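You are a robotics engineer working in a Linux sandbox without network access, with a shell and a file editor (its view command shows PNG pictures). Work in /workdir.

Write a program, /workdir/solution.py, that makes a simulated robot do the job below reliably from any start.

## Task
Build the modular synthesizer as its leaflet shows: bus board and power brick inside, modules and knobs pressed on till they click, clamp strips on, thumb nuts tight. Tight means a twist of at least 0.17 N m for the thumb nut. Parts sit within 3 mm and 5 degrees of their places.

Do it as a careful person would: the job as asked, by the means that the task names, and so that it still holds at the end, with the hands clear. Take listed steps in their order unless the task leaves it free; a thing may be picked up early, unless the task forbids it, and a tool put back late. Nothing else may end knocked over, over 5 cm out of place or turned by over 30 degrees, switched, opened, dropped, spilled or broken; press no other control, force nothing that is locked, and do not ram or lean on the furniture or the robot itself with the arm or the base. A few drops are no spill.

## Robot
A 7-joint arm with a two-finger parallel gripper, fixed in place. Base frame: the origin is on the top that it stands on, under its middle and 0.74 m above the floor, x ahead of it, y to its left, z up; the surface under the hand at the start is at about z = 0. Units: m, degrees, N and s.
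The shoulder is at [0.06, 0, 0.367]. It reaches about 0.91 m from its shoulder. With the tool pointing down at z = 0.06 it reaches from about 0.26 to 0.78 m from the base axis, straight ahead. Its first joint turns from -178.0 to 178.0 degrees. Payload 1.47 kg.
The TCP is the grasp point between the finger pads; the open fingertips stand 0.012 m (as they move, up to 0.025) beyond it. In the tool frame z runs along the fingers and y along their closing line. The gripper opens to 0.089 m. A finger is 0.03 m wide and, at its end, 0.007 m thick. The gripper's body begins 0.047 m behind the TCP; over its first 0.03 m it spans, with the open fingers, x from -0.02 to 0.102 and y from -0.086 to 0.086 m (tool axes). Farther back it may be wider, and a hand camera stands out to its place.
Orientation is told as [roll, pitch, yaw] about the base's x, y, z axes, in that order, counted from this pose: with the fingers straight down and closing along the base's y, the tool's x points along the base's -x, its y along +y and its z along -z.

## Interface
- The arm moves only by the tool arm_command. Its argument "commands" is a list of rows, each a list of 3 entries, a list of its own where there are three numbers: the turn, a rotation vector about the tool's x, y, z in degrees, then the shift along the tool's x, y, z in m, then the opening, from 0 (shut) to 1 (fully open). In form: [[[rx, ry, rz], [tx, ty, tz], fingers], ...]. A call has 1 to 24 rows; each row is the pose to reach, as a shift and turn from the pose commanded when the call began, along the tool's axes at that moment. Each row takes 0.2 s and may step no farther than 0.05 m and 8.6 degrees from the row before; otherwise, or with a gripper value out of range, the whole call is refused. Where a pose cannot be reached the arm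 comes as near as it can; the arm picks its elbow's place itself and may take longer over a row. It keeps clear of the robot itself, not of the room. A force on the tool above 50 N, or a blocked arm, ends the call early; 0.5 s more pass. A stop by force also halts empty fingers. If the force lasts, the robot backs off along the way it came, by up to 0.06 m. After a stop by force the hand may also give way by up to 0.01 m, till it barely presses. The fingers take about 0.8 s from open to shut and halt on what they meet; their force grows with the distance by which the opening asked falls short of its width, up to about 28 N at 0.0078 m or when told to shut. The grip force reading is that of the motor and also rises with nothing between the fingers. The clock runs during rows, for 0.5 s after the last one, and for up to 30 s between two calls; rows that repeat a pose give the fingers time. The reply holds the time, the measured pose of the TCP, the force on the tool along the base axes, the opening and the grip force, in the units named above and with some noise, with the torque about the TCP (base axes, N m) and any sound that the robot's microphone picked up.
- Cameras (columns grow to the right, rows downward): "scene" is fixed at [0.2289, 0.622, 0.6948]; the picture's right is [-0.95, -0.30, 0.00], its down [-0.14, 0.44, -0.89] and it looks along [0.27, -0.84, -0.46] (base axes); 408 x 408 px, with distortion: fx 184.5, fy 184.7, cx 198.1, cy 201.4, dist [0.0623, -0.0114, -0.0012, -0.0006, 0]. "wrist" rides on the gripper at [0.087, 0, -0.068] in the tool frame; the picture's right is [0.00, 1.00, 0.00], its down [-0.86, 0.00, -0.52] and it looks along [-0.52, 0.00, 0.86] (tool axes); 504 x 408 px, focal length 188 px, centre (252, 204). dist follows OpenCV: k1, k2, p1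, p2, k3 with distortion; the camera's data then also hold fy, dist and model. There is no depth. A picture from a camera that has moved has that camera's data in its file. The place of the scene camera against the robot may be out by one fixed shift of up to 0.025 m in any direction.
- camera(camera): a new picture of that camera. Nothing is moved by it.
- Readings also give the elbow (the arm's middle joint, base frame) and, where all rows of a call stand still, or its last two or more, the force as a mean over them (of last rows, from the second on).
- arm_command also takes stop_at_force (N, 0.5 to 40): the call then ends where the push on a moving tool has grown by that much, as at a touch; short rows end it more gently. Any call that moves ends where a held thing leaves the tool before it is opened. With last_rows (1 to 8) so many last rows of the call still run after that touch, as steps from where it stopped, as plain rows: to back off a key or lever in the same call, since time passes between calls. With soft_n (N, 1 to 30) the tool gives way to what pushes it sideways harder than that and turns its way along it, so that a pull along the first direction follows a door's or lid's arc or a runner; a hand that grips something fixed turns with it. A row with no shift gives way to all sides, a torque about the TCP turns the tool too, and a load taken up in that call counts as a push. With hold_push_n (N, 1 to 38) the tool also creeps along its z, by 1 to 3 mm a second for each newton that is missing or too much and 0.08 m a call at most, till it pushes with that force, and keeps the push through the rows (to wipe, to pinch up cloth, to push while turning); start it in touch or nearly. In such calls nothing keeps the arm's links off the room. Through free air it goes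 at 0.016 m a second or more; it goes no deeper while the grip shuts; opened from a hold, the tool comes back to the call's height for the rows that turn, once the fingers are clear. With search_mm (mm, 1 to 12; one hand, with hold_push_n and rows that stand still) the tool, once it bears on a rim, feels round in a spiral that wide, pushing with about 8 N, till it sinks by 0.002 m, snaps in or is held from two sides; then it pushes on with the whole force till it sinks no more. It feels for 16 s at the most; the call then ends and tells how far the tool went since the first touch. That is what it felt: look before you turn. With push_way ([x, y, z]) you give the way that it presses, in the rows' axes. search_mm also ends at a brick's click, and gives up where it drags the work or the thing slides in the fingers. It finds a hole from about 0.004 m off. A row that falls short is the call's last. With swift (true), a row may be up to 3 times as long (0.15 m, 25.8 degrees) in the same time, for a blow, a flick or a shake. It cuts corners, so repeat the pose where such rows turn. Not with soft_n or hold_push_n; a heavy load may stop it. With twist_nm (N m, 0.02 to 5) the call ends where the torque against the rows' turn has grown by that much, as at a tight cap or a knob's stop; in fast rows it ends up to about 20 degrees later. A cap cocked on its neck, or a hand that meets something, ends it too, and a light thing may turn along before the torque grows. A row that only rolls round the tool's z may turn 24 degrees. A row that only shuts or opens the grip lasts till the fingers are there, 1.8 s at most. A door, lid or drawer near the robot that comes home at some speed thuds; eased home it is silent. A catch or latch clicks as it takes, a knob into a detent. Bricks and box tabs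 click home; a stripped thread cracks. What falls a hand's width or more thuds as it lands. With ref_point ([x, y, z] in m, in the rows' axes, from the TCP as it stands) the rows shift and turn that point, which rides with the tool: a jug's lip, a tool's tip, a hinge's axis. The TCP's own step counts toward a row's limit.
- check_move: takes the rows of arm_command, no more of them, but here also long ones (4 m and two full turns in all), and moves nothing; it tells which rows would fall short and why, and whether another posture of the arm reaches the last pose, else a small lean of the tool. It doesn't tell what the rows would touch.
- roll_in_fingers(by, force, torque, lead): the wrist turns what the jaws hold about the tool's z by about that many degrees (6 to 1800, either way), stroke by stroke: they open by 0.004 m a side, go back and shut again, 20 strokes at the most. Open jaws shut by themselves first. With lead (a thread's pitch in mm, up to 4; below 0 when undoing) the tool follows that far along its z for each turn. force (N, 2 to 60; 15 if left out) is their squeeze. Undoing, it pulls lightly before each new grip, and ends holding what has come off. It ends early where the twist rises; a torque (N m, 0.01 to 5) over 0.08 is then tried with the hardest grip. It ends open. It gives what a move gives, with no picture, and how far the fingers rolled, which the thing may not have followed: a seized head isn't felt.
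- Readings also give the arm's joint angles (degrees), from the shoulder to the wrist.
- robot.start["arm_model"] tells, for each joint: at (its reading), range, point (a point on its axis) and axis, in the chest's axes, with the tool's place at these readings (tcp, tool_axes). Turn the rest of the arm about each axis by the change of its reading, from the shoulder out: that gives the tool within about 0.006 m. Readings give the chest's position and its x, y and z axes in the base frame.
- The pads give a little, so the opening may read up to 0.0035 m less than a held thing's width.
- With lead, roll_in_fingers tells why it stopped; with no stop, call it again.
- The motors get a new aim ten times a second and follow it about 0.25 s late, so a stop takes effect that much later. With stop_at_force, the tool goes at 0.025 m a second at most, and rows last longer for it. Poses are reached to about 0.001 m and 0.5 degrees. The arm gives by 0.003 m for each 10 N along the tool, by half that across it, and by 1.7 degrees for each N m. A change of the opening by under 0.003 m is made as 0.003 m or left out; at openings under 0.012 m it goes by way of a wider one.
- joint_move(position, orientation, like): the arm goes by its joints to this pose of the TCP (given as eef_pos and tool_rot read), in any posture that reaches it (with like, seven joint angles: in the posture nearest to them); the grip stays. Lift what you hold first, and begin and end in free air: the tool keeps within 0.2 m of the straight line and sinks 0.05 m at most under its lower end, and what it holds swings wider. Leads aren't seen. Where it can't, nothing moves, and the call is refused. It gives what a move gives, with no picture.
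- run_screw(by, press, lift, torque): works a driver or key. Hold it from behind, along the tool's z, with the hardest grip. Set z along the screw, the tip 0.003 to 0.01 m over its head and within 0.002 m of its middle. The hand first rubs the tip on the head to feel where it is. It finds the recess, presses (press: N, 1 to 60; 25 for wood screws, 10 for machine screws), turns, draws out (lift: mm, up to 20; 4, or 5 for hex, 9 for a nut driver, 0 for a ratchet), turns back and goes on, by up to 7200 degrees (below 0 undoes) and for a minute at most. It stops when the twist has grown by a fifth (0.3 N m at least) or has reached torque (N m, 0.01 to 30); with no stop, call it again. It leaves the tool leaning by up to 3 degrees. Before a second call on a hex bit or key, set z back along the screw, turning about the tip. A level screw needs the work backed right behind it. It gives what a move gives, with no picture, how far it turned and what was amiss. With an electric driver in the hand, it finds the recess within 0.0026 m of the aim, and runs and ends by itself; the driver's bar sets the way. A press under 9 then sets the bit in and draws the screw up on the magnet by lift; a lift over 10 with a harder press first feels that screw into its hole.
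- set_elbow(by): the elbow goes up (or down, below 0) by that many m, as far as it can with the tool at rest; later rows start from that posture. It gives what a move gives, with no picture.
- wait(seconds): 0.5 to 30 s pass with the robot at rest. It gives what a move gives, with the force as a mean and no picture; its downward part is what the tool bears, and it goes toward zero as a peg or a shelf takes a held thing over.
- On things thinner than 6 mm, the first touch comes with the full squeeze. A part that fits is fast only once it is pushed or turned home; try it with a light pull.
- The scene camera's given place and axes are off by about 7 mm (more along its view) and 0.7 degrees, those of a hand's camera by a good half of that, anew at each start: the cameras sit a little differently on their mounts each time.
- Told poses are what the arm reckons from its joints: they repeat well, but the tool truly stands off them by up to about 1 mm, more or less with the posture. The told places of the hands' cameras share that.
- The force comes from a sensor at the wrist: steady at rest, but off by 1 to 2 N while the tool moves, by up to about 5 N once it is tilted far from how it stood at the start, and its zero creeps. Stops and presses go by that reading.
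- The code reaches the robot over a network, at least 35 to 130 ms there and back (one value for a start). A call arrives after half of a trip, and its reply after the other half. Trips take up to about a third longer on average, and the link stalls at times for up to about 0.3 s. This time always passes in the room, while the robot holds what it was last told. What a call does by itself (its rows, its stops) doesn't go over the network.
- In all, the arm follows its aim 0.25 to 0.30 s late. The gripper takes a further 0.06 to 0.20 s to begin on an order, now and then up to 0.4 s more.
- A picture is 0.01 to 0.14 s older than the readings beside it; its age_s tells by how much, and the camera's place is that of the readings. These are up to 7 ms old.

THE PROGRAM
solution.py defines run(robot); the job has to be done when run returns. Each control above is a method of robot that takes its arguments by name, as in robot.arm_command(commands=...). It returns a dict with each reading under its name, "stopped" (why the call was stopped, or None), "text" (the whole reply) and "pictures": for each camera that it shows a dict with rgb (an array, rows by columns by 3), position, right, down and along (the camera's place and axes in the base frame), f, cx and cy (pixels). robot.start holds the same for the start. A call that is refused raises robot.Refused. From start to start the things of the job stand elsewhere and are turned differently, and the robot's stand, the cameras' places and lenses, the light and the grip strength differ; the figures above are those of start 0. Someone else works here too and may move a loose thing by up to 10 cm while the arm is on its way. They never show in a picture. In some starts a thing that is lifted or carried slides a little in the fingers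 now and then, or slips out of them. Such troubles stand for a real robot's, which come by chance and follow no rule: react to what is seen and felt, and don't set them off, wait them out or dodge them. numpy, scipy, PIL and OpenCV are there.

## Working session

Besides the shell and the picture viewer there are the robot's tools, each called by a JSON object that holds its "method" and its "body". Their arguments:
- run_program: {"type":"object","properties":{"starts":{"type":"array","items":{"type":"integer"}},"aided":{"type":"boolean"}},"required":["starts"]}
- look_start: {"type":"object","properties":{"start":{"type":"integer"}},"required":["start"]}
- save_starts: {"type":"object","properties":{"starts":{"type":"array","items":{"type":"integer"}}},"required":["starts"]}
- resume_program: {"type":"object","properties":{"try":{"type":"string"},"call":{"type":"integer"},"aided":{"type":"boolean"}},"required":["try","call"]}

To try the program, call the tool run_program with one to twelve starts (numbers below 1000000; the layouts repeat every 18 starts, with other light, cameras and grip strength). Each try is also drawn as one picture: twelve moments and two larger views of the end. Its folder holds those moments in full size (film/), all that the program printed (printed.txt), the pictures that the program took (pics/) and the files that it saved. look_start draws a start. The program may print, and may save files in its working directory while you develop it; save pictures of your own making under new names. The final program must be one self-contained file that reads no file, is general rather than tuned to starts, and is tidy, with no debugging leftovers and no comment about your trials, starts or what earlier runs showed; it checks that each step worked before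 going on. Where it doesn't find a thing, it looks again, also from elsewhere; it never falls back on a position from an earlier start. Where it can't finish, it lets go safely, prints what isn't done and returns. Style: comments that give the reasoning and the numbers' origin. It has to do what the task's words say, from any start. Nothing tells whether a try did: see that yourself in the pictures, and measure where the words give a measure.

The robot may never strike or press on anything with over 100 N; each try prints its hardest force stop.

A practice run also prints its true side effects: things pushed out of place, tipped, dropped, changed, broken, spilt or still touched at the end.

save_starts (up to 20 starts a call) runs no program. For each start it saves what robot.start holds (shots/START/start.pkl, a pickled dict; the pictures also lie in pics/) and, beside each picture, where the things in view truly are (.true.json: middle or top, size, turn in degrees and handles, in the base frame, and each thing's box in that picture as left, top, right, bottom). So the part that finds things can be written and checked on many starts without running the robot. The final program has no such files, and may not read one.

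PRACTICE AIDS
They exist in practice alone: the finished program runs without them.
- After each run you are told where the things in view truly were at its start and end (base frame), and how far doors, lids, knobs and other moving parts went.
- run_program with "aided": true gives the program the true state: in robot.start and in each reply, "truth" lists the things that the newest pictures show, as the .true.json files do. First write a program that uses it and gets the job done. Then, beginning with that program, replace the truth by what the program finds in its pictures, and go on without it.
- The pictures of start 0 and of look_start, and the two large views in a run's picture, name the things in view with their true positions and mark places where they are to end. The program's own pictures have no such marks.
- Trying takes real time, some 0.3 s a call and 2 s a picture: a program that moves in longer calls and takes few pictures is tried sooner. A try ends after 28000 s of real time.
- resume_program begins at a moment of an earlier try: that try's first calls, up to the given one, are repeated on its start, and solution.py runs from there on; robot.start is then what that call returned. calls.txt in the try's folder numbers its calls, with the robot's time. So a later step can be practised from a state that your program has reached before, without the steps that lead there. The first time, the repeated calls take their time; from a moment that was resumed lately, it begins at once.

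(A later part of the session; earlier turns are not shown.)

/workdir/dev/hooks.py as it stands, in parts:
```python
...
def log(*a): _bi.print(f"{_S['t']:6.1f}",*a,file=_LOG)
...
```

```bash
cd /workdir; cat > dev/tr.sh <<'EOF'
#!/bin/bash
# tr.sh run-prefix : trouble overview
for d in runs/$1*; do echo "## $d $(grep '=== done' $d/log.txt | tail -1 | cut -c1-70)"; grep -a '!!\|REFUSED\|left the tool\|Traceback\|Error\|heard: [^s]\|force above\|blocked\|out of reach' $d/log.txt | sed 's/ F \[.*\] stopped/ stopped/; s/ F \[.*\] heard/ heard/; s/ F \[.*\] out of/ out of/; s/Once more: //; s/  */ /g' | cut -c1-120 | awk '{k=$0; sub(/^ *[0-9.]+ /,"",k); if(k==p){n++} else {if(n)print "     x"n+1; print; n=0}; p=k} END{if(n)print "     x"n+1}' | head -${2:-14}; done
EOF
chmod +x dev/tr.sh; dev/tr.sh 010 13
```

```text
## runs/010_start18  839.4 === done thumb nut [122. -58.  58.] real 1022 cpu 44
 372.2 !! the thumb nut is not seen in its seat.
 381.6 !! there is no way to take the thumb nut.
 397.6 #198 arm_13 [296.4 21.3 81.9 y105.7 T10.0] out of reach, approached as far as the arm can: row 12 (row 12: joint 
 397.6 !! the hand did not get over the thumb nut.
 629.1 #241 arm_2 [124.8 -55.1 130.1 y-135.1 T10.0] heard: thud, thud
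 636.7 !! the thumb nut is not seen in its seat.
 957.7 !! no thumb nut is to be found.
     x2
1151.8 !! the thumb nut is not where it was.
1175.0 #411 arm_4 [115.2 55.7 126.7 y-149.8 T10.9] stopped in row 4: the held thing left the tool
1176.5 !! the thumb nut slipped out of the fingers.
1206.8 #427 arm_10 [120.9 58.3 119.0 y180.0 T10.0] stopped in row 10: the held thing left the tool
1208.4 !! the thumb nut slipped out of the fingers.
## runs/010_start19 1426.3 === done knob [81. 33. 52.] real 1979 cpu 54
 542.6 !! there is no way to take the thumb nut.
1310.0 #369 arm_24 [296.0 -73.1 112.3 y-134.7 T9.8] out of reach, approached as far as the arm can: row 24 (row 24: the 
1310.0 !! the hand did not get over the knob.
1432.7 !! The synthesizer is built.
## runs/010_start20 1433.8 === done knob [81. 33. 52.] real 2022 cpu 54
 933.7 !! the thumb nut is not where it was.
     x2
1268.9 #350 arm_2 [245.1 -33.3 92.8 y-88.5 T10.0] F [0.4, -0.3, 0.5] w 30.0 [ 82 -6 -70 179 -2 -6 -32] stops so far: 1 |
1268.9 !! the hand did not get over the knob.
1440.5 !! The synthesizer is built.
## runs/010_start21  974.7 === done thumb nut [122.  58.  58.] real 1261 cpu 41
 566.5 !! the thumb nut is not seen in its seat.
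 974.7 !! a pose is out of reach.
     x9
 974.7 !! Stopped: the thumb nut could not be fitted.
 974.7 !! Stopped: a pose is out of reach.
 974.7 !! Not fitted: thumb nut, knob, knob, knob, knob, knob, knob, knob
## runs/010_start22 2043.1 === done knob [41. 33. 52.] real 3070 cpu 90
 148.0 !! the blue module is not where it was.
 392.1 #198 arm_22 [171.8 3.3 116.7 y-82.7 T9.9] stopped in row 4: the held thing left the tool
 393.4 !! the thumb nut slipped out of the fingers.
 613.5 !! a pose is out of reach.
1295.7 !! the knob is not seen in its seat.
1371.8 !! the knob does not go into its seat.
     x5
2129.8 !! there is no way to take the knob.
     x9
2158.9 !! Stopped: the knob could not be fitted.
2160.4 !! Not fitted: knob
## runs/010_start23  934.3 === done thumb nut [122.  58.  58.] real 1299 cpu 42
 299.1 !! no clamp strip is to be found.
 540.5 !! the thumb nut is not seen in its seat.
 934.3 !! a pose is out of reach.
     x9
 934.3 !! Stopped: the thumb nut could not be fitted.
 934.3 !! Stopped: a pose is out of reach.
 934.3 !! Not fitted: thumb nut, knob, knob, knob, knob, knob, knob, knob
## runs/010_start26 1363.7 === done knob [41. 33. 52.] real 1865 cpu 55
1401.7 !! the knob is not seen in its seat.
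1455.2 !! the knob is not where it was.
     x4
1577.1 !! the knob is not seen in its seat.
1675.0 !! no knob is to be found.
     x3
1849.2 !! Stopped: the knob could not be fitted.
1851.0 !! Not fitted: knob
## runs/010_start28  338.7 === done clamp strip [ 0. 58. 50.] real 355 cpu 32
 85.1 !! the power brick is not where it was.
 311.8 #157 arm_11 [-39.6 -102.8 115.9 y178.7] stopped in row 5: the held thing left the tool
 313.3 !! the clamp strip slipped out of the fingers.
 387.6 !! there is no way to take the clamp strip.
 502.3 !! no clamp strip is to be found.
     x8
1206.7 !! Stopped: the clamp strip could not be fitted.
1210.2 !! Not fitted: clamp strip, thumb nut, thumb nut, thumb nut, thumb nut, knob, knob, knob, knob, knob, knob, knob
## runs/010_start30   79.7 === done bus board [ 0 26 13] real 98 cpu 19
 108.0 !! the power brick is not where it was.
 123.5 !! there is no way to take the power brick.
 168.2 !! the power brick is not where it was.
     x2
 235.5 !! there is no way to take the power brick.
 275.3 !! the jaws did not close on the power brick.
 285.6 !! the power brick is not where it was.
     x3
 323.1 !! Stopped: the power brick could not be fitted.
 325.1 !! Not fitted: power brick, red module, blue module, yellow module, green module, white module, clamp strip, clam
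## runs/010_start32 1063.4 === done thumb nut [122.  58.  58.] real 1287 cpu 44
 328.3 #172 arm_10 [215.8 25.8 65.4 y-0.0 T9.9] out of reach, approached as far as the arm can: row 2 (row 2: the arm wo
 330.6 !! the fingers did not get down to the thumb nut.
 337.6 #175 arm_8 [276.7 -14.3 118.3 y164.6 T12.9] out of reach, approached as far as the arm can: row 4 (row 4: joint 6
 337.6 !! a pose is out of reach.
 338.8 #177 arm_12 [276.5 -14.4 118.5 y164.6 T12.9] out of reach, approached as far as the arm can: row 1 (row 1: joint 
 355.1 #183 arm_24 [-61.6 -15.4 121.3 y-146.5 T31.4] out of reach, approached as far as the arm can: row 23 (row 23: joi
 357.7 #186 arm_6 [-63.0 -13.1 127.3 y-146.9 T31.3] out of reach, approached as far as the arm can: row 2 (row 2: joint 
 360.2 #189 arm_6 [-63.0 -12.1 136.2 y-147.4 T31.0] out of reach, approached as far as the arm can: row 2 (row 2: joint 
 362.5 #192 arm_5 [-64.4 -10.0 137.6 y-147.9 T31.0] out of reach, approached as far as the arm can: row 1 (row 1: joint 
 364.8 #195 arm_5 [-65.7 -8.2 138.5 y-148.4 T31.0] out of reach, approached as far as the arm can: row 1 (row 1: joint 5
 367.2 #198 arm_5 [-66.8 -6.6 138.3 y-148.9 T31.0] out of reach, approached as far as the arm can: row 1 (row 1: joint 5
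 368.6 !! the thumb nut could not be brought to its place.
 372.1 #201 arm_24 [-37.8 92.7 192.5 y138.4 T12.2] out of reach, approached as far as the arm can: row 14 (row 14: joint
```

```bash
cd /workdir; cat > dev/lg.sh <<'EOF'
#!/bin/bash
# lg.sh run t0 t1 [width]
awk -v a=$2 -v b=$3 '$1+0>=a && $1+0<=b' runs/$1/log.txt | sed 's/  */ /g; s/\[ /[/g; s/out of reach, approached as far as the arm can/OOR/; s/thumb nut/nut/g' | cut -c1-${4:-200}
EOF
chmod +x dev/lg.sh; dev/lg.sh 010_start18 335 445 230
```

```text
 338.6 #167 arm_19 [-22.1 -58.2 78.3 y-179.3] F [-0.2, 0.4, -0.1] w 16.1 [0 31 -15 123 17 28 17] stopped in row 17: TOUCH
 338.6 lowered True off [0.45 0.08 2.49]
 340.2 #168 arm_2 [-22.1 -58.2 78.2 y-179.3] F [0.4, -0.4, -0.2] w 21.2 [0 31 -15 123 17 28 17] 
 341.3 #169 arm_2 [-22.1 -58.0 110.4 y-179.3] F [0.6, -0.6, -0.2] w 21.2 [1 26 -17 123 14 32 19] 
 341.3 #170 v49 bring
 341.3 case True 0.82 [473.5 -161.2 0.2 y134.2]
 341.3 sits clamp strip True 0.64 [-0.6 -0.1 -0.5 y0.0]
 341.3 === done clamp strip [0. -58. 50.] real 365 cpu 32
 345.7 #171 arm_17 [5.2 40.7 174.4 y-95.4] F [0.9, -0.6, -0.2] w 21.2 [-16 6 -10 137 2 37 -66] 
 345.7 #172 v50 review
 345.7 case True 0.82 [474.3 -162.0 0.5 y134.3]
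 345.7 review clamp strip True 0.73 [0.4 -0.3 -0.2 y0.0 T0.4]
 345.7 case True 0.82 [474.3 -162.1 0.5 y134.3]
 345.7 review clamp strip True 0.78 [-0.7 -0.2 0.2 y-0.0]
 345.7 === install nut [-122. 58. 58.] real 369 cpu 33
 348.5 #173 arm_7 [190.5 76.4 103.0 y-66.8] F [0.8, -0.7, -0.2] w 21.2 [-12 -9 -9 175 -5 14 -84] 
 348.5 #174 v51 locate
 348.5 confirm nut True [0.67, 0.52] [208.7 28.1 6.7 y-134.3] moved [3.7 0. ]
 348.5 take nut tool on part [0.0 -0.0 28.4 y-0.0] open 34 tool [308.4 -32.3 36.0 y-45.0]
 354.0 #175 arm_21 [208.5 27.7 68.1 y-179.2] F [1.0, -0.3, -0.1] w 34.5 [-24 6 11 171 -17 3 49] 
 354.0 #176 v52 take
 354.0 confirm nut True [0.72, 0.85] [208.1 28.2 3.8 y-179.3] moved [3. 0.]
 356.9 #177 arm_9 [208.1 28.7 32.3 y-179.1] F [0.7, -0.6, -0.2] w 34.5 [-6 18 -8 168 -23 -7 54] 
 358.4 #178 arm_2 [208.2 28.7 32.2 y-179.1] F [0.5, -0.4, -0.1] w 24.4 [-6 18 -8 168 -23 -7 54] 
 361.9 #179 arm_13 [-122.4 58.9 116.6 y179.9] F [1.2, -0.7, -0.3] w 24.4 [-42 32 10 111 -9 38 19] 
 361.9 #180 v53 carry
 361.9 load nut [0.74, 0.88] [-1.93 0.17 1.74] [-0.03 0.33 0. ]
 361.9 case True 0.83 [475.6 -161.5 1.2 y134.2]
 365.1 #181 arm_12 [-124.5 57.7 95.6 y-179.9 T0.4] F [1.1, -1.0, 0.2] w 24.4 [-41 35 9 110 -9 36 19] stopped in row 10: TOUCH
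 365.1 lowered True off [0.48 -0.33 2.13]
 366.4 #182 arm_2 [-123.9 58.5 95.7 y-179.9 T0.4] F [0.6, -0.7, -0.2] w 29.2 [-41 35 9 110 -9 36 19] 
 367.4 #183 arm_2 [-123.7 57.8 128.0 y-179.9 T0.4] F [0.8, -0.9, -0.3] w 29.2 [-42 31 10 110 -8 40 18] 
 367.4 #184 v54 bring
 367.4 case True 0.84 [475.7 -161.5 1.0 y134.2]
 369.2 #185 arm_4 [-73.4 69.0 157.2 y-166.9] F [0.6, -0.3, -0.5] w 29.2 [-45 20 13 123 -7 38 6] 
 369.2 #186 v55 sits
 369.2 case True 0.8 [475.1 -161.1 0.6 y134.3]
 372.2 #187 arm_10 [-58.9 36.5 144.9 y147.4 T15.1] F [0.7, -0.5, 0.0] w 29.2 [-31 15 2 138 -8 12 56] 
 372.2 #188 v56 sits
 372.2 case True 0.85 [474.6 -161.1 0.9 y134.4]
 372.2 sits nut False 0.0 [-0.9 0.9 0.0 y0.0]
 372.2 !! Once more: the nut is not seen in its seat.
 375.2 #189 arm_10 [-75.7 68.3 164.9 y-166.8] F [0.7, -0.8, -0.3] w 29.2 [-44 19 12 123 -6 39 4] 
 375.2 #190 v57 locate
 375.2 confirm nut False [0.0] [-123.5 58.0 65.4 y179.9] moved [0. 0.]
 375.2 note thu0.89[-163.0 63.2 19.9 y-134.4]
 377.5 #191 arm_5 [-137.9 68.1 128.7 y-168.3 T14.9] F [0.8, -0.7, -0.1] w 29.2 [-42 42 11 89 -8 65 5] 
 377.5 #192 v58 locate
 377.5 confirm nut False [0.89, 0.09] [-163.0 63.2 19.9 y-134.4] moved [0. 0.]
 377.5 note
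 381.6 #193 arm_13 [278.5 49.6 111.6 y-133.6 T15.0] F [0.5, -0.6, -0.1] w 29.2 [-25 -15 31 173 15 36 -10] 
 381.6 #194 v59 locate
 381.6 confirm nut True [0.72, 0.71] [258.8 31.0 -1.4 y-134.4] moved [4.1 0. ]
 381.6 !! Once more: there is no way to take the nut.
 386.1 #195 arm_13 [275.4 55.9 105.3 y-61.0 T14.9] F [0.6, -0.6, -0.3] w 29.2 [-15 -13 19 174 4 33 -73] 
 386.1 #196 v60 locate
 386.1 confirm nut True [0.9, 0.54] [307.1 27.8 10.7 y-134.4] moved [9.8 0. ]
 386.1 take nut tool on part [1.4 -0.0 30.6 y-0.0 T10.0] open 34 tool [239.1 37.7 42.5 y-120.0 T10.0]
 392.3 #197 arm_24 [272.9 -18.6 114.9 y165.1 T8.2] F [0.6, -0.6, -0.2] w 34.5 [-20 -14 35 172 43 24 35] 
 397.6 #198 arm_13 [296.4 21.3 81.9 y105.7 T10.0] F [0.4, -0.7, 0.1] w 34.5 [82 -3 -106 182 -63 -8 158] OOR: row 12 (row 12: joint 4 at its end (1 is at the shoulder); short by 0.018 m and 0.0 degrees)
 397.6 !! Once more: the hand did not get over the nut.
 399.3 #199 arm_3 [257.5 -37.0 163.2 y105.5 T10.0] F [1.0, -0.9, -0.1] w 34.5 [54 -44 -66 171 -53 38 159] 
 401.4 #200 join0 [382.7 -32.0 167.6 y120.6 T15.2] F [0.9, -0.7, -0.1] w 34.5 [37 -21 0 165 2 51 141] 
 402.9 #201 arm_4 [381.0 -32.9 84.9 y120.6 T14.9] F [0.4, -0.7, -0.1] w 34.5 [37 0 0 167 5 28 138] 
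 402.9 #202 v61 locate
 402.9 confirm nut True [0.69, 0.73] [359.1 31.3 2.8 y-134.4] moved [6.8 0. ]
 402.9 take nut tool on part [3.7 -0.0 32.4 y-0.0 T25.0] open 34 tool [204.5 72.5 36.3 y-15.0 T25.0]
 408.6 #203 arm_22 [343.5 22.0 64.2 y-149.3 T25.3] F [0.4, -0.6, 0.1] w 34.5 [40 7 -23 167 30 32 2] 
 408.6 #204 v62 take
 408.6 confirm nut True [0.72, 0.79] [358.0 30.6 2.7 y-149.4] moved [1.3 0. ]
 411.8 #205 arm_10 [354.5 28.0 35.0 y-149.3 T24.8] F [0.7, -1.0, 0.3] w 34.5 [41 16 -18 166 48 27 -10] 
 413.3 #206 arm_2 [354.5 28.0 35.0 y-149.3 T24.8] F [0.5, -0.5, 0.5] w 24.4 [41 16 -18 166 48 27 -10] 
 417.3 #207 arm_17 [-126.9 59.0 119.7 y-179.8 T25.0] F [0.5, -0.8, -0.4] w 24.4 [-11 56 -35 75 31 84 -6] 
 417.3 #208 v63 carry
 417.3 load nut [0.65, 0.78] [-1.9 0.4 1.21] [0. -2.77 0.08]
 417.3 case True 0.8 [475.6 -162.3 0.4 y134.3]
 420.5 #209 arm_12 [-128.1 57.4 99.8 y-179.9 T22.5] F [0.3, -0.9, 0.4] w 24.4 [-10 57 -36 78 33 79 -6] stopped in row 10: TOUCH
 420.5 lowered True off [0.38 -0.1 3.43]
 422.0 #210 arm_4 [-127.1 58.1 120.5 y-179.8 T22.0] F [0.7, -0.2, -0.4] w 24.4 [-9 54 -37 79 32 80 -6] 
 422.0 #211 v64 carry
 422.0 load nut [0.73, 0.77] [-0.05 -0.04 -0.2 ] [0.03 0.03 -0.03]
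 422.0 case True 0.8 [475.6 -162.3 0.5 y134.3]
 425.2 #212 arm_12 [-127.3 58.0 99.5 y-179.8 T22.0] F [0.9, -0.8, 0.0] w 24.4 [-10 56 -36 79 33 78 -7] stopped in row 10: TOUCH
 425.2 lowered True off [-0.57 0.07 3.41]
 426.6 #213 arm_4 [-128.1 57.9 120.5 y179.7 T22.1] F [0.7, -0.8, -0.1] w 24.4 [-9 54 -37 79 32 80 -6] 
 426.6 #214 v65 carry
 426.6 load nut [0.74, 0.78] [0.01 0.09 -0.05] [0.03 -0.12 -0.02]
 426.6 case True 0.82 [475.5 -162.5 0.5 y134.3]
 429.9 #215 arm_12 [-127.9 58.0 99.1 y179.7 T22.2] F [0.2, -0.8, 0.3] w 24.4 [-10 56 -36 79 33 78 -6] stopped in row 10: TOUCH
 429.9 lowered True off [-0.15 -0.45 3. ]
 442.1 #216 arm_4 hold_p=8 search=4 [-123.7 57.1 94.2 y178.9 T22.6] F [0.3, -2.0, 1.2] w 24.4 [-10 56 -35 79 32 78 -4] the tool went since the first touch: [-0.0027, 0.0039, -0.0049] | stopped in row 4: it sank and bears again, or
 443.4 #217 arm_2 [-123.6 57.0 94.1 y178.9 T22.6] F [0.8, -1.1, 0.3] w 29.2 [-10 56 -35 79 32 78 -4] 
 444.5 #218 arm_2 [-135.9 56.5 123.8 y179.0 T22.6] F [0.9, -0.5, -0.1] w 29.2 [-11 56 -35 75 30 82 -3] 
 444.5 #219 v66 bring
 444.5 case True 0.82 [475.5 -162.4 0.6 y134.2]
 444.5 sits nut True 0.76 [1.8 -0.5 -0.1 y-0.0]
```

```bash
cd /workdir; ls; wc -l dev/src/*.py dev/hooks.py; cat dev/src/10_head.py dev/src/20_arm.py
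```

```text
__pycache__
dev
pics
runs
shots
solution.py
start0
v
  122 dev/src/10_head.py
  201 dev/src/20_arm.py
  378 dev/src/30_vision.py
  152 dev/src/40_parts.py
  249 dev/src/45_scene.py
  327 dev/src/50_job.py
   74 dev/hooks.py
 1503 total
"""Builds the modular synthesizer in the order of its leaflet.

All finding is done with the hand camera: wire models of the things are matched to the edges in
its pictures. Each part is looked at from two sides, taken, looked at again in the hand together
with the case, lowered till it touches, and checked by its height and by one more picture."""
from collections import namedtuple
from contextlib import suppress
from copy import copy
from itertools import islice, product

import cv2
import numpy as np
from scipy.optimize import least_squares
from scipy.spatial.transform import Rotation

MM = 1e-3
UP = np.array([0.0, 0.0, 1.0])


class Trouble(Exception):
    """A step did not work out; the caller may look again and repeat it."""


# ----------------------------------------------------------------------------------------------
# Poses are 4 x 4 matrices, blocks are pairs of corners. Lengths are in mm, angles in degrees.
# ----------------------------------------------------------------------------------------------

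def pose(axes=np.eye(3), place=(0, 0, 0)):
    T = np.eye(4)
    T[:3, :3], T[:3, 3] = axes, place
    return T


def shift(x=0.0, y=0.0, z=0.0):
    return pose(place=(x, y, z))


def turn(x=0.0, y=0.0, z=0.0):
    return pose(Rotation.from_rotvec([x, y, z], degrees=True).as_matrix())


def nudge(change):
    return shift(*change[:3]) @ turn(*change[3:])


def inv(T):
    return pose(T[:3, :3].T, -T[:3, :3].T @ T[:3, 3])


def apply(T, points):
    return np.asarray(points, float) @ T[:3, :3].T + T[:3, 3]


def turn_of(T):
    return Rotation.from_matrix(T[:3, :3]).as_rotvec(degrees=True)


def yaw_of(T):
    return np.degrees(np.arctan2(T[1, 0], T[0, 0]))


def tilt_of(T):
    return np.degrees(np.arccos(np.clip(T[2, 2], -1, 1)))


def wrap(angle):
    return (angle + 180) % 360 - 180


def norm(v):
    return np.linalg.norm(v, axis=-1)


def unit(v):
    return v / np.maximum(norm(v), 1e-9)[..., None]


def gap(A, B):
    """Distance and angle between two poses."""
    return norm(A[:3, 3] - B[:3, 3]), norm(turn_of(inv(A) @ B))


def at_height(T, z):
    return shift(z=z - T[2, 3]) @ T


def levelled(T):
    return shift(*T[:3, 3]) @ turn(z=yaw_of(T))


def grounded(T):
    return at_height(levelled(T), 0)


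def box(x, y, z):
    """A block as its least and greatest corner. A single number stands for plus and minus that."""
    return np.array([(-v, v) if np.isscalar(v) else sorted(v) for v in (x, y, z)], float).T


def lowest(T, blocks):
    return T[2, 3] + (blocks * T[2, :3]).min(1).sum(1).min()


def blocked(eye, points, blocks):
    """Which points lie behind one of the blocks, seen from the eye."""
    if not len(blocks):
        return np.zeros(len(points), bool)
    ray = (points - eye)[:, None, None, :]
    t = (np.asarray(blocks) - eye) / np.where(np.abs(ray) < 1e-9, 1e-9, ray)
    enter, leave = t.min(2).max(2), t.max(2).min(2)
    return ((enter < leave) & (enter < 1) & (leave > 0)).any(1)


def clearance(A, blocks_a, B, blocks_b):
    """The room between two sets of blocks, by separating axes; below zero where they overlap."""
    T = inv(A) @ B
    R = T[:3, :3]
    axes = np.r_[np.eye(3), R.T, np.cross(np.eye(3)[:, None], R.T[None]).reshape(9, 3)]
    axes = unit(axes[norm(axes) > 0.01])
    between = apply(T, blocks_b.mean(1))[None] - blocks_a.mean(1)[:, None]
    reach = (np.ptp(blocks_a, axis=1) @ np.abs(axes).T)[:, None] + np.ptp(blocks_b, axis=1) @ np.abs(axes @ R).T
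    return (np.abs(between @ axes.T) - reach / 2).max(2).min()


# ----------------------------------------------------------------------------------------------
# The arm
# ----------------------------------------------------------------------------------------------

DOWN = turn(y=180)          # the tool's axes at roll = pitch = yaw = 0
FULL_OPENING = 89.0
FINGER_HALF_WIDTH = 15.0
TRAVEL_HEIGHT = 88.0        # the highest thing on the way is a nut just set on its stud, 77 mm


def tip_reach(width):
    """How far the fingertips stand beyond the TCP: they swing on 55 mm links, from 12 mm
    when open to 25 mm when nearly shut."""
    return np.sqrt(55.0 ** 2 - (width / 2 - 9.0) ** 2) - 30.0


def hand(heading, lean=0.0):
    """The tool pointing down with its camera on the side `heading`, leaning about the jaws'
    closing line so that the fingers point `lean` degrees toward the camera's side."""
    return turn(z=heading + 180) @ DOWN @ turn(y=lean)


def gripper_blocks(width):
    """The gripper's bulk in the tool frame. A finger is 7 mm thick at its end and gains 0.3 mm for
    each mm up to its knuckle. The last block is the camera with its bracket."""
    tip, half = tip_reach(width), width / 2
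    blocks = [box(39, 60, (-260, -47))]
    for side in (-1, 1):
        for start, end, thickness in ((0, 7, 9), (7, 16, 11.5), (16, 36, 17), (36, 50, 26), (50, 85, 42)):
            blocks.append(box(FINGER_HALF_WIDTH, (side * half, side * (half + thickness)), (tip - end, tip - start)))
    return np.array(blocks + [box((39, 102), 45, (-100, -47))])


class Kinematics:
    """The chain of joints told in robot.start, to judge reach and to pick postures."""

    def __init__(self, start):
        model = start["arm_model"]
        chest = pose(np.array(start["chest axes"]).T, np.array(start["chest position"]) / MM)
        self.zero = np.radians(model["at"])
        self.limits = np.radians(model["range"])
        self.points = apply(chest, np.array(model["point"]) / MM)
        self.axes = unit(np.array(model["axis"]) @ chest[:3, :3].T)
        axes = Rotation.from_matrix(np.array(model["tool_axes"]).T).as_matrix()
        self.tool = chest @ pose(axes, np.array(model["tcp"]) / MM)

    def polar(self, T):
        """Distance and bearing of a pose from the first joint's axis."""
        x, y = T[:2, 3] - self.points[0, :2]
        return np.hypot(x, y), np.degrees(np.arctan2(y, x))

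    def roll(self, T):
        """About the last joint's angle at T; it is zero with the camera on the outer side."""
        return wrap(self.polar(T)[1] - yaw_of(T))

    def forward(self, q):
        T, points, axes = np.eye(4), [], []
        turns = Rotation.from_rotvec(self.axes * (q - self.zero)[:, None]).as_matrix()
        for R, point, axis in zip(turns, self.points, self.axes):
            points.append(apply(T, point))
            axes.append(T[:3, :3] @ axis)
            T = T @ pose(R, point - R @ point)
        return T @ self.tool, np.array(points), np.array(axes)

    def posture(self, T):
        """Joint angles for T with the elbow up, or None where a joint would be near its end."""
        low, high = self.limits[:, 0] + np.radians(6), self.limits[:, 1] - np.radians(6)
        low[3] = np.radians(14)     # straighter than this the elbow gains under 5 mm and locks up
        q = np.radians([self.polar(T)[1], 15, 0, 110, 0, 55, self.roll(T)])
        mobility = np.array([1, 1, 0.3, 1, 1, 1, 1])    # joint 3 would swing the elbow sideways
        lever = 300.0                                    # mm per radian, to weigh turns with shifts
        for _ in range(30):
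            tool, points, axes = self.forward(q)
            error = np.r_[T[:3, 3] - tool[:3, 3], lever * np.radians(turn_of(T @ inv(tool)))]
            if norm(error) < 0.3:
                return np.degrees(q)
            J = np.r_[np.cross(axes, tool[:3, 3] - points).T, lever * axes.T] * mobility
            step = mobility * (J.T @ np.linalg.solve(J @ J.T + 25 * np.eye(6), error))
            q = np.clip(q + step * min(1, 0.3 / np.abs(step).max()), low, high)
        return None

    def reaches(self, T):
        return self.posture(T) is not None

    def raised(self, T, by):
        """T higher up, and moved toward the middle of the arm's reach as far as that takes."""
        distance, bearing = self.polar(T)
        way = turn(z=bearing)[:2, 0] * np.sign(450 - distance)
        for aside in range(0, 90, 10):
            higher = shift(*aside * way, max(by, 0)) @ T
            if self.reaches(higher):
                return higher
        raise Trouble("a pose is out of reach")


class Arm:
    """Moves the tool to poses in the base frame and keeps the newest readings."""

    def __init__(self, robot):
        self.robot = robot
        self.kin = Kinematics(robot.start)
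        self.opening = FULL_OPENING
        self.load = None        # what is held: a Thing whose pose is in the tool frame
        self.clicks = 0
        self._read(robot.start)

    def _read(self, reply):
        axes = Rotation.from_euler("xyz", reply["tool_rot"], degrees=True).as_matrix()
        self.tool = pose(axes, np.array(reply["eef_pos"]) / MM) @ DOWN
        self.aim = self.tool
        self.width = reply["width"] / MM
        self.force = np.array(reply["ft_force"])
        self.joints = np.array(reply["joint angles"])
        self.stopped = bool(reply["stopped"])
        self.clicks += any(word in str(reply.get("heard")) for word in ("snap", "click"))

    def call(self, control, **arguments):
        try:
            reply = getattr(self.robot, control)(**arguments)
        except self.robot.Refused as refusal:
            raise Trouble(f"{control} was refused: {refusal}") from None
        self._read(reply)
        return reply

    def send(self, poses, **options):
        """Rows count from the pose last commanded. That is not told and the readings scatter
        round it by some 0.3 mm, so it is carried along here and only eased toward them."""
        steps = [inv(self.aim) @ T for T in poses]
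        rows = [[turn_of(step).round(4).tolist(), (step[:3, 3] * MM).round(6).tolist(),
                 float(min(self.opening / FULL_OPENING, 1))] for step in steps]
        self.call("arm_command", commands=rows, **options)
        distance, angle = gap(self.tool, poses[-1])
        arrived = distance < 2.5 and angle < 1.5 and not self.stopped
        if arrived and "hold_push_n" not in options:
            error = inv(poses[-1]) @ self.tool
            self.aim = poses[-1] @ nudge(0.25 * np.r_[error[:3, 3], turn_of(error)])
        return arrived

    def through(self, goals, steps=48.0, **options):
        """Straight lines through the goals, in rows of these lengths. True if it got to the end."""
        poses = [self.aim]
        for goal, step in zip(goals, np.broadcast_to(steps, len(goals))):
            start = poses[-1]
            way = inv(start) @ goal
            count = int(max(norm(way[:3, 3]) / step, norm(turn_of(way)) / 8.0)) + 1
            poses += [start @ nudge(np.r_[way[:3, 3], turn_of(way)] * (k + 1) / count) for k in range(count)]
        return all(self.send(poses[k:k + 24], **options) for k in range(1, len(poses), 24))

    def grip(self, opening):
        self.opening = opening
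        self.send([self.aim] * 2)

    def lower(self, goal, feel, beyond):
        """Comes straight down on the goal and up to `beyond` past it. True if it touched. Over the
        last `feel` mm it goes at 10 mm/s, so that the stop's lag of 0.25 s adds under 10 N."""
        feel = min(feel, max(self.aim[2, 3] - goal[2, 3], 0))
        self.through([at_height(goal, self.aim[2, 3]), shift(z=feel) @ goal, shift(z=-beyond) @ goal],
                     (48, 48, 2), stop_at_force=4)
        return self.stopped

    def overhead(self, T, height=TRAVEL_HEIGHT):
        """T raised, if need be, till the hand and its load are this high over the table."""
        low = lowest(T, gripper_blocks(self.opening))
        if self.load:
            low = min(low, lowest(T @ self.load.pose, self.load.shape.bulk))
        return T if low >= height - 1 else self.kin.raised(T, height - low)

    def lift_elbow(self, goal):
        """Left to itself the elbow drifts sideways, down toward the bench or into a joint's end.
        If it has, the arm goes over the goal by its joints, on which way it may sink by 50 mm."""
        upright = self.kin.posture(self.aim)
        if upright is None or np.abs(upright - self.joints)[[0, 2]].max() > 35:
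            start, end = (self.overhead(T, TRAVEL_HEIGHT + 50) for T in (self.aim, goal))
            self.through([start])
            with suppress(Trouble):
                self.swing(end)

    def travel(self, goal):
        """Up, across and down to the goal. The way across follows a blend of the two postures,
        so the wrist turns the way round that it can go. True if it got there."""
        if not self.load and gap(self.aim, goal)[0] > 100:
            self.lift_elbow(goal)
        start, end = self.overhead(self.aim), self.overhead(goal)
        first, last = self.kin.posture(start), self.kin.posture(end)
        if last is None:
            raise Trouble("a pose is out of reach")
        first = self.joints if first is None else first
        count = int(max(gap(start, end)[0] / 38, np.abs(last - first).max() / 15)) + 1
        way = [start] if gap(start, self.aim)[0] > 1 else []
        for s in np.arange(1, count) / count:
            T = self.kin.forward(np.radians(first + s * (last - first)))[0]
            way.append(at_height(T, start[2, 3] + s * (end[2, 3] - start[2, 3])))
        return self.through(way + [end, goal, goal])

    def swing(self, goal):
        """Goes by the joints into the elbow-up posture at the goal, high above the table."""
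        angles = Rotation.from_matrix((goal @ DOWN)[:3, :3]).as_euler("xyz", degrees=True)
        self.call("joint_move", position=(goal[:3, 3] * MM).tolist(), orientation=angles.tolist(),
                  like=self.kin.posture(goal).tolist())
```

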